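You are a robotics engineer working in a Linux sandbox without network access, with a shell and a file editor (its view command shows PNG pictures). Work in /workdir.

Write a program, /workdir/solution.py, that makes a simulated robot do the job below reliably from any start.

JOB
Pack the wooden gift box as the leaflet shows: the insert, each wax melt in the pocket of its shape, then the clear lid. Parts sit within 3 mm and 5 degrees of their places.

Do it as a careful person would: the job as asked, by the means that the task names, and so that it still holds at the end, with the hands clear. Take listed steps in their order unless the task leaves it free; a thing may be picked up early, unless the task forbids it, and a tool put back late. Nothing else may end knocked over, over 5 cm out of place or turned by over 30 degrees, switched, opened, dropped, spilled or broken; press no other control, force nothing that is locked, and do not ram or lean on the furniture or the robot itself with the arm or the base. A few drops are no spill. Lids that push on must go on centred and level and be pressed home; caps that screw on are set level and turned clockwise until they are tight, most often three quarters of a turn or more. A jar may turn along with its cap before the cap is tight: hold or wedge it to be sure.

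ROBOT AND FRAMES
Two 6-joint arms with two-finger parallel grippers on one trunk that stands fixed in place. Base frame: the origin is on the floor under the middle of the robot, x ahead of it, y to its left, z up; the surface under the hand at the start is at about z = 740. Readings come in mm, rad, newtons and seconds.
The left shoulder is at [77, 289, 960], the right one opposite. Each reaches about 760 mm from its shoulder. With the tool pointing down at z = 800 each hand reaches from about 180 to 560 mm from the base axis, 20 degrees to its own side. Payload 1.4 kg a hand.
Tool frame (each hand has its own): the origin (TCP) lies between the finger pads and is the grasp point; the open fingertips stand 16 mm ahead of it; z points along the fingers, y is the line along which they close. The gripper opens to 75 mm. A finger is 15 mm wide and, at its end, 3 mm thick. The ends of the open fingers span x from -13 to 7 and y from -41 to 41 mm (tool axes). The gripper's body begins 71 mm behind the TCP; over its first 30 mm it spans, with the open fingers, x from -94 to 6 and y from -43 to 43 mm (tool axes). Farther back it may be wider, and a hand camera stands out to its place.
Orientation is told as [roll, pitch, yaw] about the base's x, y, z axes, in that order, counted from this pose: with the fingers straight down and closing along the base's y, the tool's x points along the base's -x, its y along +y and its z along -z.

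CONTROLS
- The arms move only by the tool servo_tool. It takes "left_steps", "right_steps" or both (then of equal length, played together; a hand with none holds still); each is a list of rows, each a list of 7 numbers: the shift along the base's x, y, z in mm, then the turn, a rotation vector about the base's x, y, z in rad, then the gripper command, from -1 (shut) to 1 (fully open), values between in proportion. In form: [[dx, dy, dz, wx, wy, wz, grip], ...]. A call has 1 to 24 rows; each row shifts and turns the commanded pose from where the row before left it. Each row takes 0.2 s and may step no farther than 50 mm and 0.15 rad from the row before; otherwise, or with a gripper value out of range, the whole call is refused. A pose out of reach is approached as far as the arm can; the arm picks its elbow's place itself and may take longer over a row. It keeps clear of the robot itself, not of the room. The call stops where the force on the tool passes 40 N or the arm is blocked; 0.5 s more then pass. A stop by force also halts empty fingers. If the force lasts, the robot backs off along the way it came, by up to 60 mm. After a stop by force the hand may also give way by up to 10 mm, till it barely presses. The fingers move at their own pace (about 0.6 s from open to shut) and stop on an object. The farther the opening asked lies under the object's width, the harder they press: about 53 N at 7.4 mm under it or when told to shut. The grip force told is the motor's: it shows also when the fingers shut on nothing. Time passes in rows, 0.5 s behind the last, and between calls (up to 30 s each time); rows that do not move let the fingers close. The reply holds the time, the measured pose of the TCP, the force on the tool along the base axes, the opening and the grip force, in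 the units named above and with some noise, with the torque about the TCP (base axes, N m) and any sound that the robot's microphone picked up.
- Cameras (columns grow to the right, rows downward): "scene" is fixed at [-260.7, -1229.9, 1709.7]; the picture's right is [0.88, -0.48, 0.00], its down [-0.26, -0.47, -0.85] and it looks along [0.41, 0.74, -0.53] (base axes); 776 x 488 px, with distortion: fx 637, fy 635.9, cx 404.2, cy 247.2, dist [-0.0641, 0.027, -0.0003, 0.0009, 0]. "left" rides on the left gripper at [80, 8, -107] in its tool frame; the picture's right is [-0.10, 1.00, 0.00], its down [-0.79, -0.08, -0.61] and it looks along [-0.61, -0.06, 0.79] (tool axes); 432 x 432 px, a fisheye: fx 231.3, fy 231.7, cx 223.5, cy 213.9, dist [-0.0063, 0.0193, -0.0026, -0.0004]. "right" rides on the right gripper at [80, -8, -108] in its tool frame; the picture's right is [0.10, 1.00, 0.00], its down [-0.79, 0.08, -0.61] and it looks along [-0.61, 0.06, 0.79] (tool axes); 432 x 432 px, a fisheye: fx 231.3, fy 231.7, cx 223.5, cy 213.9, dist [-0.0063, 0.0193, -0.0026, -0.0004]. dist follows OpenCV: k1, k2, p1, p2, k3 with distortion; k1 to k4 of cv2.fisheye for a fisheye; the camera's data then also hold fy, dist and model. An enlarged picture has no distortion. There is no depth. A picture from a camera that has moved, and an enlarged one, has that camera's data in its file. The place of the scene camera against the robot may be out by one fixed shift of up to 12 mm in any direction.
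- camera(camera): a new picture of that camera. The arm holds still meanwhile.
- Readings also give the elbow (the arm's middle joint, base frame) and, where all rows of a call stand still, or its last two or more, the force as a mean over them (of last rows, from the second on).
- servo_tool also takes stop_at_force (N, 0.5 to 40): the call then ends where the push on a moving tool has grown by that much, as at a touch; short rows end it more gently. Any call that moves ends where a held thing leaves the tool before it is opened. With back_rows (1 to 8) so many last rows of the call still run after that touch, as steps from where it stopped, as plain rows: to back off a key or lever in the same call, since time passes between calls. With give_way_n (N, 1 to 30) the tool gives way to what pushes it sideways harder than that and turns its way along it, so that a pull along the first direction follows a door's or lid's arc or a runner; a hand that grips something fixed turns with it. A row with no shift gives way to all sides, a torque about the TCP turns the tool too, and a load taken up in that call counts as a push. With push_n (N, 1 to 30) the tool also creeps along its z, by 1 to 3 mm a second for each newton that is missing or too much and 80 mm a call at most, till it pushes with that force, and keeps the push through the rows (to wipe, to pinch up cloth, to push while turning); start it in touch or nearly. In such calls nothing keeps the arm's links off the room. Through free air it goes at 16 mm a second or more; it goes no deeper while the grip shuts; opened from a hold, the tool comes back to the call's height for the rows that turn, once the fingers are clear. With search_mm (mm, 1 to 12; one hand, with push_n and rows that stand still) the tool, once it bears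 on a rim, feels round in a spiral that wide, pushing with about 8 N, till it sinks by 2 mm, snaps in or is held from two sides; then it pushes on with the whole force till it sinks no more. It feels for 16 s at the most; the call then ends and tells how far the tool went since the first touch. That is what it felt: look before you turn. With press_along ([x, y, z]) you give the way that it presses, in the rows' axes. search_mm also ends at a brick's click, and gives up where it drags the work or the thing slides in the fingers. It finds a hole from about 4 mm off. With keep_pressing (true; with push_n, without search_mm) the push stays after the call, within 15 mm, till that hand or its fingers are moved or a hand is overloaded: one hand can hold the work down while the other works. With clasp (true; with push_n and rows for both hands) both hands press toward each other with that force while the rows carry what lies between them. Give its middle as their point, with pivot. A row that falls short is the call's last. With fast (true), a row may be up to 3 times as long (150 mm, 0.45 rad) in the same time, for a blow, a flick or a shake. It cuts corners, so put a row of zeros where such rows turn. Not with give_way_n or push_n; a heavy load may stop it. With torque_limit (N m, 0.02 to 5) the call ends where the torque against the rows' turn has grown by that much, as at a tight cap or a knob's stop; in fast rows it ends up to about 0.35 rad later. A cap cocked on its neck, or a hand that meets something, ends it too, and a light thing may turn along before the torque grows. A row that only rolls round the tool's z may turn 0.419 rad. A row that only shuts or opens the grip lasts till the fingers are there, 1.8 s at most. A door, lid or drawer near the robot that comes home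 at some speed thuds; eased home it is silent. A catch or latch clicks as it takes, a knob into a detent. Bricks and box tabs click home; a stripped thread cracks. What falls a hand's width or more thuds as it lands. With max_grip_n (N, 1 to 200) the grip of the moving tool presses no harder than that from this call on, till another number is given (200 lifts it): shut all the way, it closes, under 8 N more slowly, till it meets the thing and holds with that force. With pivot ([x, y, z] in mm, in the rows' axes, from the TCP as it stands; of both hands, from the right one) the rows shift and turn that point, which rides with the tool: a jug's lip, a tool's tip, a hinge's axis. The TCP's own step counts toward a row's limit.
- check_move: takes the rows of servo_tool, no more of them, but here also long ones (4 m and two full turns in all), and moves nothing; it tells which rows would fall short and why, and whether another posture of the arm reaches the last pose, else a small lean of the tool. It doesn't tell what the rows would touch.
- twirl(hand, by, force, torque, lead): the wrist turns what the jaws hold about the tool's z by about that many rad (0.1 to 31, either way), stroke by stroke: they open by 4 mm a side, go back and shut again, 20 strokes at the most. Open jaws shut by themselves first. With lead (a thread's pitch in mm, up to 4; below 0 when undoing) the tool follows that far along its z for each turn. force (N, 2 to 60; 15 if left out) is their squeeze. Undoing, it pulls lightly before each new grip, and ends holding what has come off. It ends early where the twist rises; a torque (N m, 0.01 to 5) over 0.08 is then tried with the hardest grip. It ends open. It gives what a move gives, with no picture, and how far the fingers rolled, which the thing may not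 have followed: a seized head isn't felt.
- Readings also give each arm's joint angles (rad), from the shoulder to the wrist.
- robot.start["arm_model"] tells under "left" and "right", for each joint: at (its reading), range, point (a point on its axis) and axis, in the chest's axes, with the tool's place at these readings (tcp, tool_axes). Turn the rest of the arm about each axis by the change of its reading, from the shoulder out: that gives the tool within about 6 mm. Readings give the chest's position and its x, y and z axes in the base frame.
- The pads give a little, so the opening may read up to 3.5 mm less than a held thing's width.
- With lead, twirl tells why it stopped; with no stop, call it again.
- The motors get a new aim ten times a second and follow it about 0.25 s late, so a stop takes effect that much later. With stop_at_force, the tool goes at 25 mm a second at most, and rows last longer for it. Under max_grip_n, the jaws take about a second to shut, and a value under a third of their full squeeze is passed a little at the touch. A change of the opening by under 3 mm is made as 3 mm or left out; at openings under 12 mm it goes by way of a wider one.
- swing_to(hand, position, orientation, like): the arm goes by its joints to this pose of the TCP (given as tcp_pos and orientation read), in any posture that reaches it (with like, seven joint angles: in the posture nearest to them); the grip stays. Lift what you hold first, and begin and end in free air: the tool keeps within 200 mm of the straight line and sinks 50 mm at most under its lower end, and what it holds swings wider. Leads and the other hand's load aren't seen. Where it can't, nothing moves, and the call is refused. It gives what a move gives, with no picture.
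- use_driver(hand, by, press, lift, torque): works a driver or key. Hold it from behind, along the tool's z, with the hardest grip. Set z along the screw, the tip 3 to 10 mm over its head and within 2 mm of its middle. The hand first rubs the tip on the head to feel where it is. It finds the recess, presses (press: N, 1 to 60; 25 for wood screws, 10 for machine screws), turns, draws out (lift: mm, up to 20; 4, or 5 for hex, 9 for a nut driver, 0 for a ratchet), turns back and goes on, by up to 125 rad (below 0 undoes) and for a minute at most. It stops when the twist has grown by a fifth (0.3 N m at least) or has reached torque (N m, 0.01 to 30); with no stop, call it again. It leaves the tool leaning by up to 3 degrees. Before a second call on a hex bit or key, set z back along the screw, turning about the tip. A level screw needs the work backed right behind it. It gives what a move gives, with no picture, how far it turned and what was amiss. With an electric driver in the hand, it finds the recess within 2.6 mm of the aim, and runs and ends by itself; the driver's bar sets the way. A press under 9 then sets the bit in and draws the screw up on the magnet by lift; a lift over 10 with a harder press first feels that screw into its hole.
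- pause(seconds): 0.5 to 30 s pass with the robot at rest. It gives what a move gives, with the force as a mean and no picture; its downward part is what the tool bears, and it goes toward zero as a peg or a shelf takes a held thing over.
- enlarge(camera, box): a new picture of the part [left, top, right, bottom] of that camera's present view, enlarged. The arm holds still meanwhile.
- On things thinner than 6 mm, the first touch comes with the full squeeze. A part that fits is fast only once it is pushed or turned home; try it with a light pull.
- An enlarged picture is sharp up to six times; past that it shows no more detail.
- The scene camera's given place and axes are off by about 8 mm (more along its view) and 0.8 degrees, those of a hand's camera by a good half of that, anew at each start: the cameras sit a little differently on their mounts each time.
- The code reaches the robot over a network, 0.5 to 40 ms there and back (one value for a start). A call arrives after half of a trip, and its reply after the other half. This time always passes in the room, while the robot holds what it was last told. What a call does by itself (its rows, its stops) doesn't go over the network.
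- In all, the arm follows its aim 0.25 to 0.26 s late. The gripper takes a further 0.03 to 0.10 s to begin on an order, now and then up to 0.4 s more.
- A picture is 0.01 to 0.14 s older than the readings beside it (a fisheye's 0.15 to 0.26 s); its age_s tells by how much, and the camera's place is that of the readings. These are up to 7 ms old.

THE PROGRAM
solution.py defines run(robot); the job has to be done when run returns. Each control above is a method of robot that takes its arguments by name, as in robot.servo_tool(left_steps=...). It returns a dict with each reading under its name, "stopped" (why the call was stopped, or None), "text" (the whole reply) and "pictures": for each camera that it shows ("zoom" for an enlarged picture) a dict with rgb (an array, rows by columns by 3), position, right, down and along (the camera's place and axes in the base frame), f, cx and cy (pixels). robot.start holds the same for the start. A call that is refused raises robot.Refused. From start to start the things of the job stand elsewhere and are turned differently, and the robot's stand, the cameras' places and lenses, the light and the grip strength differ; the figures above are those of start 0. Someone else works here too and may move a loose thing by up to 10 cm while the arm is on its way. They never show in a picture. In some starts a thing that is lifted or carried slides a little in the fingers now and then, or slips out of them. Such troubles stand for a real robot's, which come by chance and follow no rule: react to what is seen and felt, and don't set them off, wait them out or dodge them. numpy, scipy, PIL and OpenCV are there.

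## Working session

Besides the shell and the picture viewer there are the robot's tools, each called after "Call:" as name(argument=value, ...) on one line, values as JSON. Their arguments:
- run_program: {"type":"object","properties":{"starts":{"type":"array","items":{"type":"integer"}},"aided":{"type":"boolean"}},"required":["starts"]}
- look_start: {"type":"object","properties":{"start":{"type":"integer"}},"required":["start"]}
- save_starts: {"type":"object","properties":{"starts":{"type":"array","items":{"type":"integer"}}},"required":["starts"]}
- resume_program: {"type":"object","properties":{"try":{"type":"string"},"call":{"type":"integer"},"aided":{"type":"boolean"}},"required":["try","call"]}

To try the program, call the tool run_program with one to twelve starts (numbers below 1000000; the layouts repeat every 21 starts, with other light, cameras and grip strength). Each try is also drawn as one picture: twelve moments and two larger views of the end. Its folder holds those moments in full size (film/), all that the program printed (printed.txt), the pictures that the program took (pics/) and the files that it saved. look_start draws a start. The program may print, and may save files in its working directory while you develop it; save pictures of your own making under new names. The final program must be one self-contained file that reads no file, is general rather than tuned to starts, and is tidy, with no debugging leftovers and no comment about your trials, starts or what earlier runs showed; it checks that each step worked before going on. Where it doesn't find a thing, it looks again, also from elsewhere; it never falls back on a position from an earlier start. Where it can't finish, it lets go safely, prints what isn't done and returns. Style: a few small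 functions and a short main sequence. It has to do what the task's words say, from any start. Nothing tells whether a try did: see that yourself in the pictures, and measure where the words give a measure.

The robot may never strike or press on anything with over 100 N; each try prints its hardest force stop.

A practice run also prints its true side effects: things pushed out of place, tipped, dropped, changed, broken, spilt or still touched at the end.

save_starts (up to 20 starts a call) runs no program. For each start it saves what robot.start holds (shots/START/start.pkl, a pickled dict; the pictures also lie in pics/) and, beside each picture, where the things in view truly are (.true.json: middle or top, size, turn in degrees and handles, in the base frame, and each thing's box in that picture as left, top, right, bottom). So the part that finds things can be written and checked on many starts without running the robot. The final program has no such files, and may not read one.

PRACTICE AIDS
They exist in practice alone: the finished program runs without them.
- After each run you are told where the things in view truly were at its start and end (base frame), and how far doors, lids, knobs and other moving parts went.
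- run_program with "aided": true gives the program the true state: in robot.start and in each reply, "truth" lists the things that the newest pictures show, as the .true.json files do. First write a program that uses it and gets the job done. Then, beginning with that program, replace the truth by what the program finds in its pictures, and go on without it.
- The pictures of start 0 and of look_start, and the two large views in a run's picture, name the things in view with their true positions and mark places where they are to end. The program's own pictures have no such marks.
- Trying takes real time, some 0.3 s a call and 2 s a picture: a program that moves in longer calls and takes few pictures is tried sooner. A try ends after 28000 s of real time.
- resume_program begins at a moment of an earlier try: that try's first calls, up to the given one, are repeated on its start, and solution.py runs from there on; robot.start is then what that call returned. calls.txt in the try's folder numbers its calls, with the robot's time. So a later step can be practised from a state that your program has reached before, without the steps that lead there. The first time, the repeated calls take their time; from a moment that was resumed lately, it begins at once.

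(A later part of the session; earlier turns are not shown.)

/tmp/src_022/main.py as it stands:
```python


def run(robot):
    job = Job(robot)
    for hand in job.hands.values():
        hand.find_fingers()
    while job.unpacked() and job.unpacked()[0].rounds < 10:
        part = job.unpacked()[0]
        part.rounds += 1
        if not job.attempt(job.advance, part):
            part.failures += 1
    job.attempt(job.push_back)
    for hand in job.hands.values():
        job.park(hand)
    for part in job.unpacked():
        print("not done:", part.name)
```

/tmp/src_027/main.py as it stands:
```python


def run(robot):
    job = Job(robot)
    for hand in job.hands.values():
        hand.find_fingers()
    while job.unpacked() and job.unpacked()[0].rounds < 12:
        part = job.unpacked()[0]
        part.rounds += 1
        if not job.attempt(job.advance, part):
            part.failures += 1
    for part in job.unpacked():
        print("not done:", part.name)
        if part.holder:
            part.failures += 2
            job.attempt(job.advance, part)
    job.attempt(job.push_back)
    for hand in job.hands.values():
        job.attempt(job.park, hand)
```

```bash
cd /workdir && cat src/steps.py src/main.py
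```

```text
# ---------------------------------------------------------------- the steps

PARK = {side: shift(290, 390 * sign, 940) @ spin(z=-15 * sign) @ DOWN for side, sign in SIDE.items()}
LOOKOUTS = [(arm, shift(x, y * sign, 930) @ spin(y=-lean) @ DOWN)
            for spots in ([(460, 170, 10), (330, 170, 0)], [(540, 120, 18), (480, 300, 10), (330, 300, 0), (400, 30, 5)])
            for arm, sign in enumerate(SIDE.values()) for x, y, lean in spots]
HOOKS = {  # where the fingertips draw the box, and their gap, till this part is in: behind the rim, in its pocket, behind the rib
    "insert": ((0, -44, FLOOR + 3), 54), "square": ((0, -31, FLOOR + POCKET + 1.5), 16), "lid": ((0, 22, RIM + 3), 54),
}


class Job:
    def __init__(self, robot):
        self.robot, self.hands = robot, [Hand(robot, side) for side in SIDE]
        self.box, self.insert, self.melts, self.lid = make_things()
        self.things = [self.box, self.insert, self.lid, *self.melts]
        self.ground, self.drawn, self.inspected = None, 0, False

    def others(self, *parts):
        return [thing for thing in self.things if thing not in parts and not thing.lost and not getattr(thing.holder, "lost", False)]

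    def held_by(self, holder):
        return [thing for thing in self.things if thing.holder is holder]

    def guide(self, part):
        """The thing by which the part's place is seen."""
        return self.box if part is self.insert else self.insert

    def unpacked(self):
        riders = self.held_by(self.insert)
        return [part for part in (self.insert, *self.melts, self.lid) if (self.box if part is self.insert else part) not in riders]

    # ---- moving

    def travel(self, hand, goal):
        """Go to the goal, high enough to pass over everything, and higher beside the job's own stretch of the table."""
        load = self.held_by(hand)
        points = np.concatenate([*hand_points(hand.gap), *(apply(thing.local, thing.rim()) for thing in load)])
        _, middle, width = self.ground or (0, 0, 0)
        for top in min(hand.pose[2, 3], goal[2, 3]) + np.arange(0, 151, 10):
            A, B = (shift(z=max(0, top - T[2, 3])) @ T for T in (hand.pose, goal))
            path = placed(np.array([hand.tool(links) for links in hand.way(A, B, 15, False)]), points)
            lowest = TABLE + np.where(np.abs(path[..., 1] - middle) > width + 30, 105, 34)
            if (path[..., 2] > lowest).all() and clearances(path, self.others(*load)).min() > 14:
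                break
        if top > hand.pose[2, 3] + 2:
            hand.move(A, 12)
        hand.move(B, 22, straight=False)
        if top > goal[2, 3] + 2:
            hand.move(goal, 12)
        hand.doubt = 0.97 * hand.doubt + 0.03 * DOUBT

    def park(self, hand):
        if np.linalg.norm((hand.pose - PARK[hand.side])[:3, 3]) > 30:
            hand.rise(max(0, 860 - hand.pose[2, 3]), 15)
            self.travel(hand, PARK[hand.side])

    def bring(self, hand, goal):
        """Take the other hand out of the way, and go to the goal."""
        self.park(self.hands[hand is self.hands[0]])
        self.travel(hand, goal)

    # ---- seeing

    def guesses(self, hand, view, thing, off, yaws):
        """Poses to try for the thing: its own, turned by these angles, and at other heights."""
        if thing.loose:
            poses = [shift(z=z) @ thing.pose for z in ((0, -7, 7) if off > 6 else (0,))]
        else:
            expected = levelled(thing.pose, self.floor(thing))
            steps = round(np.sqrt(hand.sway(expected)[1][2, 2]) / 3.5 - 0.4)
            poses = [along_sight(view.camera[:3, 3], expected, expected[2, 3] + 7 * k) for k in sorted(range(-steps, steps + 1), key=abs)]
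        return [T @ spin(z=yaw) for T in poses for yaw in yaws]

    def measure(self, hand, view, thing, off, need=0.6, poses=None):
        """Fit the thing to the picture within some mm of where it is expected. What lies level also calibrates the hand."""
        model, floor, eye = thing.model, self.floor(thing), view.camera[:3, 3]
        for rider in self.held_by(thing):
            model = model.joined(rider.model, rider.local, shown=off > 10)
        others = [(other.model, other.pose) for other in self.others(thing, *self.held_by(thing))]
        poses = poses or self.guesses(hand, view, thing, off, np.array([0, -1, 1, -2, 2]) * off * (0.12 if thing.large else 0.5))

        def prior(T):
            if thing.loose:
                return (T, spread([6, 6, 8], [5, 5, 5])) if off > 4 else (thing.pose, spread([1.5] * 3, [1] * 3))
            centre, doubt = along_sight(eye, levelled(T, T[2, 3]), floor), spread([0, 0, 10], [20, 20, 0])
            doubt[np.ix_(LEVEL, LEVEL)] = hand.sway(centre)[1]
            return centre, doubt

        found, T, left = locate(view, model, poses, off, others, prior)
        if found < need:
            return False
        if not thing.loose:
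            T = hand.calibrate(T, left, floor)
            view.camera = hand.pose @ hand.mount
        thing.pose, thing.lost = T, False
        return True

    def floor(self, thing):
        """The height on which the thing stands."""
        return TABLE + (FLOOR if thing is self.insert and self.box.holder else 0)

    def check(self, hand, thing, off):
        """Look at the thing, and again more widely; it counts as lost if it isn't there."""
        for reach in (off, 2 * off, 32):
            if self.measure(hand, hand.look(thing.corners(), reach / 110), thing, reach):
                return
        thing.lost = thing.holder is not hand
        raise Stopped(f"the {thing.name} isn't where it was")

    def identify(self, hand, thing):
        """Whether a close look shows the whole thing somewhere about its present pose."""
        view = hand.look(thing.corners(), 0.09 if thing.loose else 0.06)
        yaws = (0, 180, -5, 5, 175, 185) if thing.large else range(0, 360 // len(thing.turns), 12)
        poses = fallen_poses(view, thing) if thing.loose else self.guesses(hand, view, thing, 16, yaws)
        seen = self.measure(hand, view, thing, 7 if thing.loose and not thing.large else 16, 0.68, poses)
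        return seen and view.shows(view.pixels(apply(thing.pose, thing.rim()))).mean() > 0.8

    def survey(self, hand):
        """Look for the lost things from where the hand is."""
        view = hand.wide()
        for thing in (thing for thing in self.things if thing.lost):
            last = thing.pose
            for thing.pose in likely_poses(view, thing):
                if self.identify(hand, thing):
                    break
            else:
                thing.pose, thing.lost = last, True
            view.camera = hand.pose @ hand.mount

    def search(self):
        """Go from one lookout to the next till nothing is lost, first to where a thing was last seen."""
        last_seen = [overlook(self.hands, thing.pose[:3, 3]) for thing in self.things if thing.lost and self.ground]
        for hand, lookout in last_seen + [(self.hands[arm], lookout) for arm, lookout in LOOKOUTS]:
            if any(thing.lost for thing in self.things) and not any(thing.large for thing in self.held_by(hand)):
                self.bring(hand, lookout)
                self.survey(hand)
        for part in self.unpacked():
            part.loose ^= part.lost
        if not self.box.holder and yaw_of(self.box.pose) > 0:
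            self.box.pose = self.box.pose @ spin(z=180)
        if not self.ground and not self.box.lost:
            x, y = self.box.pose[:2, 3]
            self.ground = x, y, max(np.abs(thing.corners()[:, 1] - y).max() for thing in self.others(*self.melts))

    def sight(self, hand, part, off):
        """Measure the part and what it goes into in one picture; gives the part's misfit."""
        guide = self.guide(part)
        view = hand.wide() if part.large else hand.look(apply(part.pose, at_height(rectangle(50, 50), 0)))
        if not self.measure(hand, view, part, 4, need=0.7):
            self.check(hand, part, 7)
        if not self.measure(hand, view, guide, off):
            self.check(hand, guide, max(off, 8))
        return part.misfit()

    def inspect(self):
        """Look at the filled box from above: measure how it lies round the insert, and see that every melt sits."""
        hand, lookout = overlook(self.hands, self.insert.pose[:3, 3])
        self.bring(hand, lookout)
        self.check(hand, self.insert, 24)
        self.check(hand, self.insert, 4)
        for thing in self.held_by(self.insert):
            nominal, view = thing.local, hand.look(thing.corners())
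            seen = self.measure(hand, view, thing, 3, need=0.5)
            if thing is self.box:
                thing.local = levelled(along_sight(apply(inv(self.insert.pose), view.camera[:3, 3]), thing.local, -FLOOR), -FLOOR)
            elif seen and thing.sits(4.5):
                thing.local = nominal
            else:
                thing.pass_to(None)
                thing.lost = not seen
        self.inspected = self.unpacked() == [self.lid]

    # ---- handling

    def pick(self, hand, part, grip, width):
        hand.open(opening(width))
        self.bring(hand, shift(z=45) @ part.pose @ grip)
        planned = part.pose
        self.check(hand, part, 14)
        if apart(planned, part.pose):
            raise Stopped(f"the {part.name} has moved")
        hand.settle(shift(z=18) @ part.pose @ grip, 2)
        for _ in range(4):
            self.check(hand, part, 5)
            if np.linalg.norm((part.pose @ grip - hand.pose)[:3, 3]) < 1.8:
                break
            hand.settle(part.pose @ grip, 1)
        if np.linalg.norm((part.pose @ grip - hand.pose)[:3, 3]) > 5:
            raise Stopped(f"the fingers don't get round the {part.name}")
        self.lift(hand, part, width)

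    def lift(self, hand, part, width):
        hand.shut(part.squeeze)
        if abs(hand.gap - width) > min(6, 0.6 * width):
            raise Stopped(f"the fingers missed the {part.name}")
        part.pass_to(hand)
        part.loose = True
        hand.rise(22)
        self.check(hand, part, 5)

    def put_down(self, hand, part, spot):
        self.bring(hand, shift(z=35) @ spot @ inv(part.local))
        self.measure(hand, hand.look(part.corners()), part, 8)
        hand.settle(spot @ inv(part.local), 1.5, 2)
        part.pass_to(None)
        part.loose, part.tried = False, 0 * part.tried
        hand.open(hand.gap + 12)
        hand.rise(30)
        self.check(hand, part, 8)

    def put_in(self, hand, part, goal):
        """Line the part up just over its place and lower it by the shoulder alone, till it enters."""
        self.bring(hand, goal @ shift(z=part.depth + (40 if part.large else 26)) @ inv(part.local))
        self.sight(hand, part, 20)
        if apart(goal, part.goal()):
            raise Stopped(f"the place of the {part.name} has moved")
        hand.settle(part.goal() @ shift(z=part.depth + 13) @ inv(part.local), 2, 3)
        self.sight(hand, part, 5)
        for bias in (0, 0, 1.3, -1.3, 0, 2.5, -2.5):
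            self.line_up(hand, part, bias)
            hand.swoop(0, part.misfit()[2] + 1)
            aside, _, high = self.sight(hand, part, 4)
            if high < part.depth - (2.5 if aside > 1.6 else 0):
                return self.leave(hand, part)
            hand.swoop(0, -8)
            self.sight(hand, part, 4)
        self.guide(part).lost = True
        raise Stopped(f"the {part.name} doesn't go in")

    def line_up(self, hand, part, bias):
        """Correct by the joints' readings and check by eye, till the part hovers right. The bias shifts it along the line of sight."""
        for attempt in range(8):
            mouth = shift(*bias * unit((part.pose - hand.pose @ hand.mount)[:3, 3] * [1, 1, 0])) @ part.goal() @ shift(z=part.depth - 2)
            within = (1.3 if part.large else 0.8) + 0.1 * attempt
            for nudges in range(8):
                change, off = hand.correction(mouth, part)
                if off < within:
                    break
                hand.swoop(change, -10 if part.large else -7.5, learn=True)
            if not nudges:
                break
            self.sight(hand, part, 4)

    def leave(self, hand, part):
        """Let go of the part in its place, and take it out again unless it sinks home."""
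        width = hand.gap
        part.pass_to(None)
        part.pose = part.goal()
        hand.open(width + 12)
        self.sight(hand, part, 4)
        if not part.sits(3.5):
            self.lift(hand, part, width)
            raise Stopped(f"the {part.name} didn't sink home")
        rider = self.box if part is self.insert else part
        rider.local = inv(part.place) if part is self.insert else inv(self.insert.pose) @ part.goal()
        rider.holder, rider.loose = self.insert, True
        self.insert.model, self.insert.loose = insert_model(boxed=True), False
        hand.rise(30)

    def recover(self):
        """After a step that went wrong: bring the hands up, and give up as lost what has left the fingers."""
        for hand in self.hands:
            if hand.grip == -1 and (not self.held_by(hand) or hand.is_empty()):
                for part in self.held_by(hand):
                    part.pass_to(None)
                    part.lost = True
                hand.open(hand.gap + 12)
            if hand.pose[2, 3] < TABLE + 110:
                hand.rise(35)

    def advance(self, part):
        """Take the part, and bring it to its place or to a spot where it can be taken better."""
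        self.search()
        if part.lost or self.guide(part).lost:
            raise Stopped(f"the {part.name} or its place can't be found")
        if not part.holder:
            self.draw_near()
            if part is self.lid and not self.inspected:
                return self.inspect()
            hand, grip, _, _ = plan(self.hands, part, self.others(part), self.ground)
            self.pick(hand, part, *grip)
            part.failures = 0
        hand, _, target, final = plan(self.hands, part, self.others(part), self.ground)
        (self.put_in if final else self.put_down)(hand, part, target)

    def attempt(self, step, *arguments):
        """Whether the step ran through without a mishap."""
        try:
            step(*arguments)
            return True
        except (Stopped, self.robot.Refused) as trouble:
            print(trouble)
            self.recover()
            return False

    # ---- bringing the box within reach

    def shove(self, tip, gap, leans, by):
        """Slide the box away from the robot, or toward it, with both fingertips at this point of its frame."""
        tray = self.box.holder or self.box
        grips = [(inv(tray.pose) @ self.box.pose @ finger_pose(tip, 90, lean), gap) for lean in leans]
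        cost = grip_costs(self.hands, grips, [tray.pose, tray.pose @ shift(y=by)], self.around()).sum(0)
        arm, k = np.unravel_index(cost.argmin(), cost.shape)
        if cost.min() > 500:
            return print("the hands don't get at the box")
        hand, grip, planned = self.hands[arm], grips[k][0], tray.pose
        hand.open(gap)
        self.bring(hand, shift(z=45) @ planned @ grip)
        self.check(hand, tray, 14)
        before = tray.pose
        if apart(planned, before):
            raise Stopped("the box has moved")
        hand.settle(before @ grip, 1.5)
        hand.move(before @ shift(y=by + 8 * np.sign(by)) @ grip, 5)
        tray.pose = before @ shift(y=by)
        hand.move(tray.pose @ grip, 5)
        hand.rise(45)
        self.check(hand, tray, 14)
        self.drawn -= (inv(before) @ tray.pose)[1, 3]

    def around(self):
        """What stands on the table round the box."""
        return [thing for thing in self.others(self.box, self.box.holder) if not thing.holder and thing.pose[2, 3] < TABLE + 4]

    def draw_near(self):
        """Draw the box nearer if the arms reach the next places badly and the table in front of it is free."""
        def effort(nearer):
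            box = shift(-nearer) @ self.box.pose
            return max(end_costs(self.hands, part, part.grips, box if part.large else box @ self.insert.place).min()
                       / (0.7 if part is self.lid else 1.6) for part in self.unpacked()[:-1] or [self.lid])

        if effort(0) < 1.6 or not self.box.holder and self.insert.loose:
            return
        nearer = 0
        while nearer < 170 and effort(nearer) > 1:
            if clearances(apply(shift(-nearer - 10) @ self.box.pose, self.box.rim()), self.around()).min() < 8:
                break
            nearer += 10
        if nearer > 10:
            hook = next(HOOKS[part.name] for part in self.unpacked() if part.name in HOOKS)
            self.shove(*hook, range(15, 51, 3), -nearer)

    def push_back(self):
        if self.drawn > 25:
            self.shove((0, -89, 4), 60, [46], self.drawn)


def run(robot):
    job = Job(robot)
    for hand in job.hands:
        hand.find_fingers()
    while job.unpacked() and job.unpacked()[0].rounds < 12:
        part = job.unpacked()[0]
        part.rounds += 1
        if not job.attempt(job.advance, part):
            part.failures += 1
    for part in job.unpacked():
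        print("not done:", part.name)
        if part.holder:
            part.failures += 2
            job.attempt(job.advance, part)
    job.attempt(job.push_back)
    for hand in job.hands:
        job.attempt(job.park, hand)
```

```bash
cd /workdir && cat src/geom.py src/fit.py
```

```text
from itertools import product

import cv2
import numpy as np
from scipy.spatial import ConvexHull
from scipy.spatial.transform import Rotation

# ---------------------------------------------------------------- geometry (mm; poses are 4 x 4)


def unit(v):
    return v / (np.linalg.norm(v, axis=-1, keepdims=True) + 1e-12)


def pose(at=(0, 0, 0), turn=(0, 0, 0)):
    T = np.eye(4)
    T[:3, :3], T[:3, 3] = Rotation.from_rotvec(turn).as_matrix(), at
    return T


def shift(x=0, y=0, z=0):
    return pose((x, y, z))


def spin(x=0, y=0, z=0):
    return pose(turn=np.radians([x, y, z]))


def inv(T):
    return np.linalg.inv(T)


def apply(T, points):
    return np.asarray(points, float) @ T[:3, :3].T + T[:3, 3]


def rotvec(T):
    return Rotation.from_matrix(T[:3, :3]).as_rotvec()


def twist(T):
    return np.r_[rotvec(T), T[:3, 3]]


def angle(T):
    return np.degrees(np.linalg.norm(rotvec(T)))


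def apart(A, B):
    """Whether two poses differ so much that a plan made for one doesn't suit the other."""
    return np.linalg.norm((A - B)[:3, 3]) > 22 or angle(inv(A) @ B) > 12


def yaw_of(T):
    return np.degrees(np.arctan2(T[1, 0], T[0, 0]))


def tilt_of(T):
    return np.degrees(np.arccos(np.clip(T[2, 2], -1, 1)))


def levelled(T, z):
    return shift(*T[:2, 3], z) @ spin(z=yaw_of(T))


def along_sight(eye, T, z):
    """The pose moved along the line from the eye to this height."""
    return shift(*(T[:3, 3] - eye) * (z - T[2, 3]) / (T[2, 3] - eye[2])) @ T


def wrap(degrees, period=360):
    return (degrees + period / 2) % period - period / 2


def at_height(points, z):
    return np.c_[points, np.full(len(points), z)]


def rectangle(x, y):
    return np.array([[x, -y], [x, y], [-x, y], [-x, -y]], float)


def regular(n, *radii, start=90):
    a = np.radians(start + np.arange(n * len(radii)) * 360 / (n * len(radii)))
    return np.c_[np.cos(a), np.sin(a)] * np.tile(radii, n)[:, None]


def mirrored(half):
    """The outline whose right half is given from the bottom up."""
    return np.array(list(half) + [(-x, y) for x, y in half[::-1] if x], float)


def outward(outline):
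    return unit(np.roll(outline, -1, 0) - outline) @ [[0, -1], [1, 0]]


def encloses(outline, points):
    a, b = outline - points[:, None], np.roll(outline, -1, 0) - points[:, None]
    return np.abs(np.arctan2(a[..., 0] * b[..., 1] - a[..., 1] * b[..., 0], (a * b).sum(-1)).sum(1)) > 3


def grown(outline, by):
    n = outward(outline)
    m = np.roll(n, 1, 0)
    return outline + by * (n + m) / (1 + (n * m).sum(1))[:, None]


# ---------------------------------------------------------------- edge models and fitting them to a picture


class Model:
    """The edges of a part. A row holds both ends, both faces' normals, the rounding and a colour step."""

    def __init__(self):
        self.edges, self.walls, self.tops = np.zeros((0, 17)), np.zeros((0, 6)), []

    def add(self, a, b, first, second, rounding=0, step=(0, 0, 0), crease=0):
        """Step: the colour change on entering the first face. Crease: the weight where both faces show, below 0 if concave."""
        parts = [np.broadcast_to(v, (len(a), k)) for v, k in zip((a, b, first, second, rounding, step, crease), (3, 3, 3, 3, 1, 3, 1))]
        self.edges = np.r_[self.edges, np.concatenate(parts, 1)]

    def ring(self, outline, z, first, second, **rest):
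        """Level edges; the faces are given by their slope, 0 facing up, 90 outward and -90 inward."""
        n = at_height(outward(outline), 0)
        faces = [n * np.sin(s) + [0, 0, np.cos(s)] for s in np.radians([first, second])]
        a = at_height(outline, z)
        self.add(a, np.roll(a, -1, 0), *faces, **rest)

    def line(self, points, out, step, rounding=0, weight=1):
        """A border that always shows. Without a way out it is one side of a wire."""
        points = np.array(points, float)
        self.add(points[:-1], points[1:], out, 0, rounding, step, weight)

    def wall(self, outline, low, high):
        self.walls = np.r_[self.walls, np.c_[outline, np.roll(outline, -1, 0), np.tile([low, high], (len(outline), 1))]]

    def block(self, outline, low, high, rounding, step, crease=1, foot=True):
        core, n = grown(outline, -rounding), at_height(outward(outline), 0)
        self.ring(core, high - rounding, 0, 90, rounding=rounding, step=step, crease=crease)
        if foot:
            self.ring(core, low + rounding, 90, 180, rounding=rounding, step=step)
        convex = np.cross(np.roll(n, 1, 0), n)[:, 2] > 0
        self.add(at_height(core, low + 2)[convex], at_height(core, high - 2)[convex], n[convex], np.roll(n, 1, 0)[convex], rounding, step)
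        self.wall(core, low + rounding, high - rounding)
        self.tops.append((core, high - rounding))

    def joined(self, other, T, shown=True):
        """This model together with another that stands level at pose T. If that isn't shown, it only hides edges."""
        model, flat = Model(), lambda points: points @ T[:2, :2].T + T[:2, 3]
        edges = other.edges[:None if shown else 0].copy()
        for k in (0, 3, 6, 9):
            edges[:, k:k + 3] = edges[:, k:k + 3] @ T[:3, :3].T + T[:3, 3] * (k < 6)
        walls = np.c_[flat(other.walls[:, :2]), flat(other.walls[:, 2:4]), other.walls[:, 4:] + T[2, 3]]
        model.edges, model.walls = np.r_[self.edges, edges], np.r_[self.walls, walls]
        model.tops = self.tops + [(flat(outline), z + T[2, 3]) for outline, z in other.tops]
        return model

    def covers(self, points, eye, own=False):
        """Whether a top face lies between each point and the eye. The model's own points may lie in a pocket of that face."""
        hidden = np.zeros(len(points), bool)
        for outline, z in self.tops:
            share = (z - points[:, 2:]) / (eye[2] - points[:, 2:])
            behind = (np.abs(share[:, 0] - 0.5) < 0.5) & encloses(outline, (points + share * (eye - points))[:, :2])
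            hidden |= behind & ~(own & encloses(outline, points[:, :2]))
        return hidden

    def hides(self, points, eye):
        """Whether a wall stands between each point and the eye."""
        if not len(self.walls):
            return np.zeros(len(points), bool)
        ray = eye - points
        side, off = self.walls[:, 2:4] - self.walls[:, :2], self.walls[:, :2] - points[:, None, :2]
        det = ray[:, :1] * side[:, 1] - ray[:, 1:2] * side[:, 0] + 1e-9
        along = (off[..., 0] * side[:, 1] - off[..., 1] * side[:, 0]) / det
        across = (off[..., 0] * ray[:, 1:2] - off[..., 1] * ray[:, :1]) / det
        z = points[:, 2:] + along * ray[:, 2:]
        far = along * np.linalg.norm(ray, axis=1)[:, None] > 0.7
        return (far & (along < 1) & (across >= 0) & (across <= 1) & (z > self.walls[:, 4]) & (z < self.walls[:, 5])).any(1)

    def outline_at(self, index, share, eye):
        """Points of the edges as the eye sees them, the way out of the first face, and their weights."""
        e = self.edges[index]
        point, run = e[:, :3] + share[:, None] * (e[:, 3:6] - e[:, :3]), unit(e[:, 3:6] - e[:, :3])
        sight, first, second = unit(eye - point), e[:, 6:9], e[:, 9:12]
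        a, b = (first * sight).sum(1), (second * sight).sum(1)
        both = (a > 0) & (b > 0)
        out = unit(np.cross(run, sight))
        hint = np.where(both[:, None], (second - first) * np.where(e[:, 16:] < 0, -1, 1), first + second)
        out[(out * hint).sum(1) < 0] *= -1
        point = point + e[:, 12:13] * np.where(both[:, None], unit(first + second), out)
        weight = np.where(both, np.abs(e[:, 16]) * (np.minimum(a, b) > 0.1), (e[:, 16] >= 0) * (np.maximum(a, b) > 0))
        return point, out, np.where(second.any(1), weight, e[:, 16])


class View:
    """An undistorted picture with the pose of its camera."""

    def __init__(self, picture, camera):
        self.rgb = picture["rgb"].astype(np.float32)
        self.f, self.centre = picture["f"], np.array([picture["cx"], picture["cy"]])
        self.camera, self.size = camera, np.array(self.rgb.shape[1::-1])
        self.blocked = cv2.morphologyEx((self.rgb.max(2) < 10).astype(np.uint8), cv2.MORPH_OPEN, np.ones((11, 11), np.uint8))
        self.blurred = {}

    def pixels(self, points):
        p = apply(inv(self.camera), points)
        return self.f * p[..., :2] / np.maximum(p[..., 2:], 1) + self.centre

    def scale(self, T):
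        """Pixels to a mm at this pose."""
        return self.f / np.linalg.norm(T[:3, 3] - self.camera[:3, 3])

    def rays(self, pixels):
        p = (np.atleast_2d(pixels) - self.centre) / self.f
        return unit(at_height(p, 1)) @ self.camera[:3, :3].T

    def colours(self, pixels, blur=0.7):
        if blur not in self.blurred:
            self.blurred[blur] = cv2.GaussianBlur(self.rgb, (0, 0), blur)
        pixels = pixels.astype(np.float32)
        return cv2.remap(self.blurred[blur], pixels[..., 0], pixels[..., 1], cv2.INTER_LINEAR, borderMode=cv2.BORDER_REPLICATE)

    def shows(self, pixels, margin=4):
        x, y = np.clip(np.round(pixels), 0, self.size - 1).astype(int).T
        return ((pixels > margin) & (pixels < self.size - margin)).all(1) & (self.blocked[y, x] == 0)


def samples(view, model, T, others=(), spacing=5):
    """Visible points along the model's edges: where they lie, their pixels and normals, and what to expect there."""
    e, eye = model.edges, apply(inv(T), view.camera[:3, 3])
    ends = np.clip([view.pixels(apply(T, e[:, k:k + 3])) for k in (0, 3)], -3000, 3000)
    count = np.round(np.linalg.norm(ends[1] - ends[0], axis=1) / spacing).astype(int).clip(1, 200)
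    index = np.repeat(np.arange(len(e)), count)
    share = (np.arange(len(index)) - np.repeat(np.cumsum(count) - count, count) + 0.5) / count[index]
    point, out, weight = model.outline_at(index, share, eye)
    world = apply(T, point)
    pixel = view.pixels(world)
    keep = (weight > 0) & view.shows(pixel) & (apply(inv(view.camera), world)[:, 2] > 20)
    keep[keep] = ~(model.hides(point[keep], eye) | model.covers(point[keep], eye, True))
    for other, U in others:
        ray = apply(inv(U), world[keep]), apply(inv(U), view.camera[:3, 3])
        keep[keep] = ~(other.hides(*ray) | other.covers(*ray))
    index, share, point, out, weight, pixel = (v[keep] for v in (index, share, point, out, weight, pixel))
    worth = weight * 25 / (9 + np.bincount(index, minlength=1)[index])  # the errors along one edge aren't independent
    normal = unit(view.pixels(apply(T, point + 0.1 * unit(e[index, 3:6] - e[index, :3]))) - pixel) @ [[0, -1], [1, 0]]
    normal *= np.sign(((view.pixels(apply(T, point + 0.1 * out)) - pixel) * normal).sum(1))[:, None]
    return dict(index=index, share=share, point=point, pixel=pixel, normal=normal, weight=worth, sure=weight, step=unit(e[index, 13:16]))


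def response(change, step):
    """The strength of a colour change across an edge; nothing where it goes against the expected step."""
    size, agree = np.linalg.norm(change, axis=-1), -(change * step).sum(-1)
    return np.where(np.abs(step).sum(-1) > 0, np.minimum(size, 2 * agree).clip(0), size)


def find_edges(view, s, reach):
    """For each sample, how far off the picture's edge lies (pixels) and how much that can be trusted."""
    blur, stride = (0.7, 0.5) if reach < 8 else (1.2, 1) if reach < 16 else (2.5, 2)
    t = np.arange(-np.ceil(reach) - 3 * stride, np.ceil(reach) + 3.1 * stride, stride)
    line = s["pixel"][:, None] + t[:, None] * s["normal"][:, None]
    along = (s["normal"] @ [[0, -1], [1, 0]])[:, None]
    profile = sum(view.colours(line + k * along, blur) for k in (-1.5, 0, 1.5)) / 3
    strength = response(np.gradient(profile, t, axis=1), s["step"][:, None])
    mid = strength[:, 1:-1]
    peak = (mid >= strength[:, :-2]) & (mid > strength[:, 2:])
    best = (peak * np.sqrt(mid) * np.exp(-(t[1:-1] / reach) ** 2)).argmax(1)
    row = np.arange(len(best))
    a, b, c = (strength[row, best + k] for k in range(3))
    offset = t[best + 1] + (t[1] - t[0]) * np.clip(0.5 * (a - c) / (a - 2 * b + c - 1e-6), -1, 1)
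    contrast = b * max(1, blur) / (profile.mean((1, 2)) + 30)
    return offset, peak[row, best] * np.clip(contrast / 0.03 - 0.3, 0, 1)


def fit(view, model, T, centre, doubt, others, first):
    """Refine the pose T, which is expected at centre with this covariance, seeking edges first pixels wide and then ever closer.

    Gives the share of edges found, the pose and its covariance."""
    prior, last = inv(doubt), max(2, view.scale(T) / 3)
    for reach in [*np.geomspace(first, last, int(np.log(first / last) * 2.6) + 2), last]:
        s = samples(view, model, T, others)
        if len(s["point"]) < 12:
            return 0, T, doubt
        offset, trust = find_edges(view, s, reach)
        aim = s["pixel"] + offset[:, None] * s["normal"]
        for _ in range(4):
            C = inv(view.camera) @ T
            p = apply(C, s["point"])
            miss = ((aim - view.pixels(apply(T, s["point"]))) * s["normal"]).sum(1)
            slope = np.c_[s["normal"], -(s["normal"] * p[:, :2]).sum(1) / p[:, 2]] * view.f / p[:, 2:] @ C[:3, :3]
            J = np.c_[np.cross(s["point"], slope), slope]
            w = s["weight"] * trust / (1 + (3 * miss / reach) ** 2) ** 2 / reach ** 2
            left = inv(J.T * w @ J + prior)
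            move = left @ (J.T * w @ miss - prior @ twist(inv(centre) @ T))
            T = T @ pose(move[3:], move[:3])
    return np.average((trust > 0.3) & (np.abs(miss) < 0.65 * last), weights=s["weight"] * s["sure"]), T, left


def spread(degrees, mm):
    return np.diag(np.r_[np.radians(degrees), mm] ** 2)


def slide(view, model, poses, off, others=()):
    """The poses, each slid in its own plane by up to off mm to where it matches best; the best of them first."""
    scale = view.scale(poses[0])
    blur = max(1.5, round(off * scale / 20))
    view.colours(np.zeros((1, 1, 2)), blur)
    image = view.blurred[blur]
    level = (image.mean(2, keepdims=True) + 30) / blur
    dy, dx = (g / level * (view.blocked == 0)[..., None] for g in np.gradient(image, axis=(0, 1)))
    span = np.linspace(-off, off, 2 * int(off * scale / blur / 1.2) + 1)
    moves = at_height(np.stack(np.meshgrid(span, span), -1).reshape(-1, 2), 0)
    ranked = []
    for T in poses:
        s = samples(view, model, T, others, 9)
        s = {k: v[::len(v) // 250 + 1] for k, v in s.items()}
        if len(s["point"]) < 12:
            continue
        pixels = view.pixels(apply(T, s["point"]) + (moves @ T[:3, :3].T)[:, None])
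        x, y = np.clip(np.round(pixels), 0, view.size - 1).astype(int).transpose(2, 0, 1)
        change = dx[y, x] * s["normal"][:, :1] + dy[y, x] * s["normal"][:, 1:]
        score = np.minimum(response(change, s["step"]), 0.12) @ s["weight"] / s["weight"].sum()
        ranked.append((score.max(), T @ shift(*moves[score.argmax()])))
    return [T for _, T in sorted(ranked, key=lambda entry: -entry[0])]


def locate(view, model, poses, off, others, prior):
    """The best fit at the first pose or near any of them; prior gives the centre and covariance for a fit that begins at a pose."""
    def best(starts, first):
        return max((fit(view, model, T, *prior(T), others, first) for T in starts), key=lambda result: result[0])

    first = max(8, 2.5 * view.scale(poses[0]))
    result = best([poses[0], *slide(view, model, poses, off, others)[:3 if off > 6 else 1]], first)
    if 0.4 < result[0] < 0.85:
        result = max(result, best([result[1] @ shift(*step) for step in regular(5, 1.4)], first / 2), key=lambda result: result[0])
    return result
```

```bash
cd /workdir && cat src/parts.py src/things.py src/spot.py; cat tools/dbg.py; cat tools/sum.py tools/part.sh build.sh
```

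```text
# ---------------------------------------------------------------- the parts (each has its origin in the middle of its foot)

TABLE = 740
BRIGHT, DARK, WOOD, GOLD, RED = (1, 1, 1), (-1, -1, -1), (1, 0, -1), (1, 0.7, -1.7), (2, -1.3, -0.7)
FLOOR, RIM = 6, 18  # heights of the box
PLATE, POCKET, RIB = 12, 4, 28  # heights of the insert
MELT = 22
LID, BOW = 38.1, 54  # heights of the lid
POCKETS = {  # in the leaflet's order: place in the insert, outline, colour of the melt
    "star": ((62, 32), regular(5, 22.2, 12.95), (225, 195, 30)),
    "hexagon": ((0, 32), regular(6, 20.62, start=0), (215, 130, 45)),
    "heart": ((-62, 32), mirrored([(0, -19.3), (12.8, -6.6), (19.05, 4), (17.4, 12.7), (9.65, 17.1), (4, 15.3), (0, 11.6)]), (225, 130, 170)),
    "triangle": ((62, -32), mirrored([(16.7, -13.7), (20.29, -7.32), (3.8, 21.26)]), (150, 100, 215)),
    "square": ((0, -32), rectangle(17.52, 17.52), (100, 170, 100)),
    "drop": ((-62, -32), mirrored([(4.57, -18.81), (12.15, -13.65), (15.49, -5.13), (13.47, 3.69), (0, 23.69)]), (100, 160, 225)),
}
TURNS = {"star": 5, "hexagon": 6, "triangle": 3, "square": 4}  # ways round in which a melt fits


def melt_outline(name):
    if name == "square":
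        return mirrored([(14, -16.5), (16.5, -14), (16.5, 14), (14, 16.5)])
    return regular(5, 21, 12.15) if name == "star" else grown(POCKETS[name][1], -1)


def melt_model(name):
    model, colour = Model(), np.array(POCKETS[name][2], float)
    model.block(melt_outline(name), 0, MELT, 1.5 if name == "star" else 1.1, colour - colour.mean(), 0.4)
    return model


def insert_model(boxed=False):
    model = Model()
    model.block(rectangle(95, 61.9), 0, PLATE, 0.5, BRIGHT, 0.5, foot=False)
    if not boxed:
        model.ring(rectangle(95, 62), 1, 90, 180, step=BRIGHT)
    model.block(rectangle(40, 2), PLATE - 1, RIB, 1, (0, 0, 0), 0, foot=False)
    for place, outline, _ in POCKETS.values():
        low, high = outline + place, grown(outline, 0.88) + place
        model.ring(high, PLATE, 0, -54, step=BRIGHT, crease=0.4)
        model.ring(low, PLATE - 1.25, -54, -90, step=BRIGHT, crease=1)
        model.ring(low, POCKET + 0.15, -90, 0, step=BRIGHT, crease=-0.6)
        model.wall(low, POCKET, PLATE - 1)
        model.wall(high, PLATE - 1, PLATE)
    return model


def box_model():
    model, base = Model(), rectangle(106, 73)
    model.block(base, 0, FLOOR - 0.3, 0.3, WOOD, 0)
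    model.tops.clear()
    model.ring(grown(base, -3.9), RIM - 2, 45, 90, step=WOOD, crease=1)
    model.ring(grown(base, -5.9), RIM, 0, 45, step=WOOD)
    model.ring(grown(base, -9.9), RIM - 1.5, -45, -90, step=WOOD, crease=1)
    model.ring(grown(base, -9.9), FLOOR, -90, 0, crease=-0.3)
    rim, n = grown(base, -3.9), at_height(outward(base), 0)
    model.add(at_height(rim, FLOOR + 1), at_height(rim, RIM - 2), n, np.roll(n, 1, 0), step=WOOD)
    for inset, high in ((3.9, RIM - 2), (5.9, RIM), (8.4, RIM), (9.9, RIM - 1.5)):
        model.wall(grown(base, -inset), 0, high)
    return model


def lid_model():
    model, band = Model(), at_height(rectangle(104.8, 71.7)[[0, 1, 2, 3, 0]], 2.8)
    model.line(band, 0, GOLD, 0.95)
    model.line(band[::-1], 0, GOLD, 0.95)
    loop = np.array([(11.1, -9.3), (29.6, -14.8), (37, -13.9), (37, 13.9), (29.6, 14.8), (11.1, 9.3)])
    for x in (1, -1):
        model.block(loop * x, 39.7, 50.5, 1.5, RED, 0.3)
        model.wall(np.array([(105 * x, -7), (105 * x, 7)]), 0, LID - 1)
        model.line([(106.1 * x, -5, LID), (106.1 * x, 5, LID)], (x, 0, 0), RED)
        for y in (1, -1):
            model.line([(42 * x, 5.95 * y, LID), (106.1 * x, 5.95 * y, LID), (106.1 * x, 5.95 * y, 2)], (0, y, 0), RED)
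    model.tops.append((rectangle(106, 6.5), LID - 0.5))
    return model


FINGER = np.array([(-22.9, 0, -6), (-4.85, 0, 16), (6.3, 0, 16), (7, 2.65, 16), (5.9, 6.5, -4), (6.7, 10.8, -20)])  # tool frame


def fingers_model(gap):
    model = Model()
    for side in (1, -1):
        points = (FINGER + [0, gap / 2, 0]) * [1, side, 1]
        for k, out in enumerate([(0, -side, 0), (0, -side, 0), (1, 0, 1), (0, side, 0), (0, side, 0)]):
            model.line(points[k:k + 2], out, DARK)
    return model


LEANS = range(0, 51, 3)


class Thing:
    """A part of the job. Its pose is kept relative to its holder: a hand, another thing or the table (None).

    A loose thing isn't known to lie level at its usual height."""

    def __init__(self, name, model, solids, turns, pinches=(), base=None, place=None, depth=0, squeeze=25):
        self.name, self.model, self.solids = name, model, solids
        self.turns = [spin(z=k * 360 / turns) for k in range(turns)]
        self.base, self.place, self.depth, self.squeeze = base, place, depth, squeeze
        self.grips = [(finger_pose(tip, heading + flip, lean), width)
                      for tip, heading, width in pinches for flip in (0, 180) for lean in LEANS]
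        self.outline, self.height = solids[0]
        self.large = np.abs(self.outline).max() > 50
        self.holder, self.local, self.lost, self.loose = None, shift(450, 0, TABLE), True, False
        self.rounds, self.failures, self.tried = 0, 0, np.zeros((2, len(self.grips) // len(LEANS)))

    @property
    def pose(self):
        return self.holder.pose @ self.local if self.holder else self.local

    @pose.setter
    def pose(self, T):
        self.local = inv(self.holder.pose) @ T if self.holder else T

    def pass_to(self, holder):
        T, self.holder = self.pose, holder
        self.pose = T

    def corners(self):
        return apply(self.pose, np.r_[at_height(self.outline, 0), at_height(self.outline, self.height)])

    def rim(self):
        """Points round the foot, in the thing's own frame."""
        ends = at_height(self.outline, 0)
        return np.concatenate(np.linspace(ends, np.roll(ends, -1, 0), 10 if self.large else 2, endpoint=False))

    def distances(self, points):
        """For each solid, how far the points lie outside it."""
        p = apply(inv(self.pose), points)
        return [np.maximum((p[..., :2] @ outward(outline).T - (outline * outward(outline)).sum(1)).max(-1), p[..., 2] - top)
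                for outline, top in self.solids]

    def goal(self):
        """The nearest of the poses in which the thing is packed."""
        return min((self.base.pose @ self.place @ turn for turn in self.turns), key=lambda T: angle(inv(T) @ self.pose))

    def misfit(self):
        """How far the worst corner is off sideways, and the lowest and highest corner's height over its place."""
        corners = at_height(self.outline, 0)
        off = apply(inv(self.goal()) @ self.pose, corners) - corners
        return np.linalg.norm(off[:, :2], axis=1).max(), off[:, 2].min(), off[:, 2].max()

    def sits(self, degrees):
        aside, _, high = self.misfit()
        return aside < 5.5 and high < 2.8 and abs(yaw_of(inv(self.goal()) @ self.pose)) < degrees


def finger_pose(tip, heading, lean):
    """The tool's pose for pads centred over the tip point and reaching down to it."""
    rise = 7 * np.cos(np.radians(lean)) + 7.5 * np.sin(np.radians(lean))
    return shift(*tip) @ shift(z=rise) @ spin(z=heading) @ spin(y=-lean) @ DOWN @ shift(1, 0, -9)


def stable_pinches(hull, z):
    """Ways to pinch a convex outline between one of its flats and what lies across from it."""
    for a, b, n in zip(hull, np.roll(hull, -1, 0), outward(hull)):
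        depth, along = (a - hull) @ n, unit(b - a)
        across = hull[depth > depth.max() - 0.4].mean(0)
        if (b - a) @ along > 7 and a @ along + 1 < across @ along < b @ along - 1:
            yield (*(across + n * depth.max() / 2), z), np.degrees(np.arctan2(along[1], along[0])), depth.max()


def make_things():
    box = Thing("box", box_model(), [(rectangle(106, 73), RIM)], 2)
    by_rib, by_pockets = ((0, 0, PLATE + 3), 0, 4), ((-33, -36, POCKET + 0.8), 90, 31)
    insert = Thing("insert", insert_model(), [(rectangle(95, 62), PLATE), (rectangle(40, 2), RIB)], 1,
                   [by_rib, by_pockets], box, shift(z=FLOOR), RIM - FLOOR, 50)
    melts = []
    for name, (place, _, _) in POCKETS.items():
        hull = melt_outline(name)[ConvexHull(melt_outline(name)).vertices]
        melts.append(Thing(name, melt_model(name), [(hull, MELT)], TURNS.get(name, 1), stable_pinches(hull, 10.5),
                           insert, shift(*place, POCKET), PLATE - POCKET))
    lid = Thing("lid", lid_model(), [(rectangle(106, 73), LID), (rectangle(38, 15), BOW)], 2,
                [((0, 0, LID + 3), 0, 18)], box, shift(z=FLOOR), RIM - FLOOR, 40)
    return box, insert, melts, lid


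# ---------------------------------------------------------------- spotting things by colour and size

SHADES = {  # hue, its tolerance, least and most saturation
    "box": (27, 14, 0.33, 1), "lid": (350, 14, 0.36, 1), "star": (49, 12, 0.4, 1), "hexagon": (28, 9, 0.45, 1),
    "heart": (338, 18, 0.2, 0.65), "triangle": (268, 28, 0.22, 1), "square": (122, 38, 0.18, 1), "drop": (210, 14, 0.32, 1),
}
CELL = 4
GRID = np.stack(np.meshgrid(np.arange(140, 780, CELL), np.arange(-620, 620, CELL)), -1)
ATTITUDES = Rotation.from_euler("ZXZ", [(way, tilt, yaw - way) for tilt in range(0, 91, 10) for yaw in range(0, 360, 10)
                                        for way in np.linspace(0, 360, 1 + int(35 * np.sin(np.radians(tilt))), endpoint=False)],
                                degrees=True).as_matrix()


def stencil(thing, yaw):
    """Weights for the top view: above 0 where the thing shows its colour, below 0 round it and in its pockets."""
    def drawn(outlines):
        image = np.zeros((2 * half + 1,) * 2, np.uint8)
        for outline in outlines:
            corners = apply(spin(z=yaw), at_height(grown(outline, -2), 0))[:, :2] / CELL + half
            cv2.fillPoly(image, [np.round(corners * 16).astype(np.int32)], 1, shift=4)
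        return image

    half = int(np.linalg.norm(thing.outline, axis=1).max() / CELL) + 5
    inside = drawn([rectangle(106, 6), rectangle(38, 12)] if thing.name == "lid" else [thing.outline])
    near, far = (cv2.dilate(inside, cv2.getStructuringElement(cv2.MORPH_ELLIPSE, (k, k))) for k in (5, 11))
    holes = drawn([regular(8, 14) + place for place, _, _ in POCKETS.values() if thing.name == "insert"])
    bright, dark = inside - holes, far - near + 4 * holes
    return (bright / bright.sum() - dark / dark.sum()).astype(np.float32)


def likeness(colours, thing, seen):
    """How well each colour suits the thing. The insert is told by being lighter than what is round it."""
    if thing.name == "insert":
        light = np.log(colours.min(2) + 10)
        return np.where(seen, light, np.median(light[seen])) * 1.4
    hue, saturation, value = cv2.cvtColor(colours / 255, cv2.COLOR_RGB2HSV).transpose(2, 0, 1)
    shade, tolerance, pale, strong = SHADES[thing.name]
    return seen & (np.abs(wrap(hue - shade)) <= tolerance) & (saturation >= pale) & (saturation <= strong) & (value > 0.1)


def likely_poses(view, thing):
    """The few poses on the table at which the picture's colours suit the thing best."""
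    pixels = view.pixels(np.dstack([GRID, np.full(GRID.shape[:2], TABLE + thing.height * (1 if thing.large else 0.6))]))
    seen = view.shows(pixels.reshape(-1, 2)).reshape(GRID.shape[:2]) & (np.linalg.norm(GRID - view.camera[:2, 3], axis=-1) < 420)
    top_view = likeness(view.colours(pixels), thing, seen).astype(np.float32)
    yaws = range(0, 180, 5) if thing.large else [0]
    scores = np.array([cv2.filter2D(top_view, -1, stencil(thing, yaw)) for yaw in yaws])
    for _ in range(3):
        k, row, column = np.unravel_index(scores.argmax(), scores.shape)
        if scores[k, row, column] > 0.4:
            yield shift(*GRID[row, column], TABLE) @ spin(z=yaws[k])
        scores[:, np.linalg.norm(GRID - GRID[row, column], axis=-1) < (80 if thing.large else 30)] = 0


def fallen_poses(view, thing):
    """Poses to try for a thing that may lie anyhow near the line of sight to its present pose."""
    eye = view.camera[:3, 3]
    if thing.large:
        return [along_sight(eye, thing.pose, TABLE + z) @ spin(*tilt, yaw) for z in (2, 11, 20, 29)
                for tilt in [(0, 0), *regular(4, 7)] for yaw in (0, 180, -4, 4, 176, 184)]
    patches = cv2.morphologyEx(likeness(cv2.blur(view.rgb, (3, 3)), thing, view.blocked == 0).astype(np.uint8), cv2.MORPH_OPEN, np.ones((7, 7)))
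    borders = cv2.findContours(patches, cv2.RETR_EXTERNAL, cv2.CHAIN_APPROX_SIMPLE)[0]
    return outline_poses(eye, view.rays(max(borders, key=cv2.contourArea)[:, 0]), thing) if borders else [thing.pose]


def outline_poses(eye, rays, melt):
    """The poses in which the melt best fills a bundle of rays. Outlines are compared by how far they reach in each direction."""
    axis = unit(rays.min(0) + rays.max(0))
    across = unit(np.cross(axis, [0, 1, 0]))
    ways, distance = regular(24, 1) @ [across, np.cross(axis, across)], (TABLE + 22 - eye[2]) / axis[2]
    corners = np.concatenate([at_height(grown(melt.outline, -0.4), z * (MELT / 2 - 0.4)) for z in (-1, 1)])
    points = corners @ ATTITUDES.transpose(0, 2, 1) + distance * axis
    seen, expected = ((p @ ways.T / (p @ axis)[..., None]).max(-2) for p in (rays, points))
    centred = np.eye(24) - ways @ ways.T / 12
    scale = (seen.mean() / expected.mean(1))[:, None]
    middles = eye + unit(axis + (seen - scale * expected) @ ways / 12) * distance / scale
    misses = ((seen - scale * expected) @ centred).std(1) * distance + (np.abs(middles[:, 2] - TABLE - 25) - 25).clip(0) / 20
    poses = np.tile(np.eye(4), (len(misses), 1, 1))
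    poses[:, :3, :3], poses[:, :3, 3] = ATTITUDES, middles
    return list(poses[np.argsort(misses)[:40]] @ shift(z=-MELT / 2))


# ================================================================ dev harness (not part of the final program)
import pickle, time, traceback
np.set_printoptions(precision=1, suppress=True, linewidth=200)
LOG = open('log.txt', 'w'); REC = []; STATE = dict(n=0, truth=[], t=0)
def log(*a): LOG.write(' '.join(map(str, a)) + '\n'); LOG.flush()
class Spy:
    def __init__(s, robot): s.r = robot; s.start = robot.start; s.Refused = robot.Refused
    def __getattr__(s, name):
        def call(**k):
            r = getattr(s.r, name)(**k); STATE['n'] += 1; STATE['z'] = STATE.get('z', -1) + (name == 'enlarge')
            if r.get('truth'): STATE['truth'] = r['truth']
            STATE['t'] = r.get('time_s', STATE['t']); STATE['last'] = r
            if r.get('stopped'): log('   !!STOP', r['stopped'])
            for line in str(r.get('text', '')).split('\n'):
                if any(w in line.lower() for w in ('sound', 'thud', 'click', 'hear', 'short', 'keeps clear')): log('   !!', line[:200])
            return r
        return call
def truth_of(name):
    key = {'box': 'gift box', 'insert': 'insert', 'lid': 'ribboned lid'}.get(name, name + ' wax')
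    for t in STATE['truth']:
        if key in t['name']: return t
def tstr(name):
    t = truth_of(name)
    return '' if not t else 'true %s z%s yaw %s tilt %s' % (t['centre'][:2], t['foot_top_z'][0], t['yaw'], t['tilt'])
def pstr(T): return '%s yaw %.1f tilt %.1f' % (T[:3, 3], yaw_of(T), tilt_of(T))
_fit = fit
def fit(view, model, T, *a, **k):
    r = _fit(view, model, T, *a, **k); STATE.setdefault('found', []).append(r[0]); STATE['fit'] = r; return r
def hook(cls, name, before=None, after=None):
    f = getattr(cls, name)
    def g(*a, **k):
        if before: before(*a, **k)
        r = f(*a, **k)
        if after: after(r, *a, **k)
        return r
    setattr(cls, name, g)
def m0(job, hand, view, thing, *a, **k):
    STATE['found'] = []
    REC.append(dict(n=STATE['n'], pic=STATE['pic'], riders=[(o.name, o.local) for o in job.held_by(thing)], name=thing.name, camera=view.camera.copy(), prior=thing.pose.copy(), hand=hand.pose, gap=hand.gap, side=hand.side, args=(a, k),
                    motors=hand.motors.copy(), play=hand.play.copy(), offsets=hand.offsets.copy(), doubt=hand.doubt.copy(), mount=hand.mount, held=thing.holder is hand,
                    others=[(o.name, o.pose) for o in job.others(thing)], truth=STATE['truth']))
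def m1(r, job, hand, view, thing, *a, **k):
    REC[-1].update(ok=r, pose=thing.pose.copy(), found=STATE['found'], after=view.camera.copy())
    log('  #%d %s %s %s f%d' % (STATE['n'], thing.name, 'ok' if r else 'FAIL', '%.2f(%d)' % (max(STATE['found']), len(STATE['found'])), view.f), pstr(thing.pose), tstr(thing.name))
hook(Job, 'measure', m0, m1)
hook(Job, 'sight', None, lambda r, *a, **k: log('  misfit %.1f %.1f %.1f' % r, apply(inv(a[2].goal()), a[2].pose[:3, 3]), np.degrees(rotvec(inv(a[2].goal()) @ a[2].pose))))
for nm in ('pick', 'put_in', 'put_down', 'leave', 'inspect', 'shove', 'recover'):
    if hasattr(Job, nm): hook(Job, nm, lambda *a, nm=nm, **k: log('%s #%d t%.0f' % (nm.upper(), STATE['n'], STATE['t']), *[getattr(x, 'name', getattr(x, 'side', '')) for x in a[1:]]))
hook(Hand, 'settle', lambda h, *a, **k: STATE.update(n0=STATE['n']), lambda r, h, goal, *a, **k: log('  settle x%d' % (STATE['n'] - STATE['n0']), (h.pose - goal)[:3, 3], '%.1fdeg' % angle(inv(goal) @ h.pose), 'F', np.array(STATE['last'][h.side + '_wrist_force'])))
hook(Hand, 'shut', None, lambda r, h, *a: log('  shut gap', h.gap, STATE['last'][h.side + '_gripper_force']))
hook(Hand, 'find_fingers', None, lambda r, h: log('fingers', h.side, '%.2f' % STATE['fit'][0], (h.mount @ inv(inv(h.reading(h.robot.start)) @ camera_pose(h.lens)))[:3, 3]))
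def sw0(h, change, down, **k): STATE['q0'] = h.links.copy()
def sw1(r, h, change, down, **k): log('    swoop', np.round(1000 * (change + np.zeros(6))).astype(int), '%.1f' % down, 'did', np.round(1000 * (h.links - STATE['q0'])).astype(int), 'off %.1f' % STATE.get('off', 0))
hook(Hand, 'swoop', sw0, sw1)
hook(Hand, 'correction', None, lambda r, *a: STATE.update(off=r[1]))
_plan = plan
def plan(hands, part, *a, **k):
    r = _plan(hands, part, *a, **k); G = part.pose @ r[1][0]; hd = lambda G: np.degrees(np.arctan2(-G[0, 1], G[1, 1]))
    log(' plan %s width %.0f lean %.0f head %.0f>%.0f' % (r[0].side, r[1][1], np.degrees(np.arccos(-G[2, 2].clip(-1, 1))), hd(G), hd(r[2] @ r[1][0])), '' if r[3] else 'via ' + pstr(r[2])); return r
_print = print
def print(*a): log('PRINT #%d' % STATE['n'], *a); _print(*a)
hook(Job, 'survey', None, lambda r, job, hand: log('SURVEY #%d lost' % STATE['n'], [t.name for t in job.things if t.lost], hand.side, hand.offsets * 1000))
def v1(v, h, p):
    STATE['pic'] = dict(png=cv2.imencode('.png', p['rgb'])[1].tobytes(), f=p['f'], cx=p['cx'], cy=p['cy'])
    REC.append(dict(n=STATE['n'], pic=STATE['pic'], name='zoom', camera=v.camera, gap=h.gap, mount=h.mount, hand=h.pose, truth=STATE['truth']))
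hook(Hand, 'view', None, v1)
_run = run
def run(robot):
    t0 = time.process_time()
    try: _run(Spy(robot))
    except Exception: log(traceback.format_exc()); print(traceback.format_exc()[-600:])
    log('END calls %d sim %.0f cpu %.0f' % (STATE['n'], STATE['t'], time.process_time() - t0))
    pickle.dump(REC, open('rec.pkl', 'wb'))
"""sum.py RUN : a compact story of each log"""
import sys,glob,re
for d in sorted(glob.glob(f'/workdir/runs/{sys.argv[1]}*')):
    try: L=open(d+'/log.txt').read().split('\n')
    except Exception: print(d,'no log'); continue
    out=[]
    for i,l in enumerate(L):
        w=l.split()
        if l.startswith('PICK'): out.append('\n '+w[4][:4]+w[1]+w[3][0].upper())
        elif l.startswith('PUT_IN'): out.append('in')
        elif l.startswith('PUT_DOWN'): out.append('down')
        elif l.startswith('LEAVE'): out.append('leave')
        elif l.startswith(('SHOVE','INSPECT')): out.append('\n '+w[0].lower()+w[1])
        elif l.startswith('PRINT'): out.append('<'+' '.join(w[1:])[:70]+'>')
        elif l.startswith('SURVEY'): out.append('S')
        elif l.startswith(('END','Traceback')): out.append('\n '+l)
        elif l.startswith('   !!') and 'STOP' not in l: out.append('{'+l[6:60]+'}')
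        elif 'swoop [0 0 0 0 0 0]' in l and float(l.split(']')[1].split()[0])>0:
            m=[x for x in L[i:i+9] if 'misfit' in x][:1]
            if m: out.append('(%s %s)'%(m[0].split()[1],m[0].split()[3]))
    print(d.split('/')[-1],' '.join(out))
#!/bin/sh
# part.sh RUN from to : compact log between two call numbers
awk -v a=$2 -v b=$3 '{ if (match($0,/#[0-9]+/)) n=substr($0,RSTART+1,RLENGTH-1)+0; if (n>=a && n<=b) print }' /workdir/runs/$1/log.txt | grep -v "${4:-XXX}" | sed 's/tilt /t/g; s/yaw /y/g; s/true /T/; s/\.0\([],  ]\)/\1/g; s/  */ /g' | cut -c1-140
#!/bin/sh
# usage: build.sh main-file [nodbg]
cd /workdir; cat src/geom.py src/fit.py src/parts.py src/things.py src/spot.py src/arm.py src/hand.py src/plan.py src/steps.py ${1:-src/main.py} > solution.py
[ -z "$2" ] && cat tools/dbg.py >> solution.py
python3 -m py_compile solution.py
```

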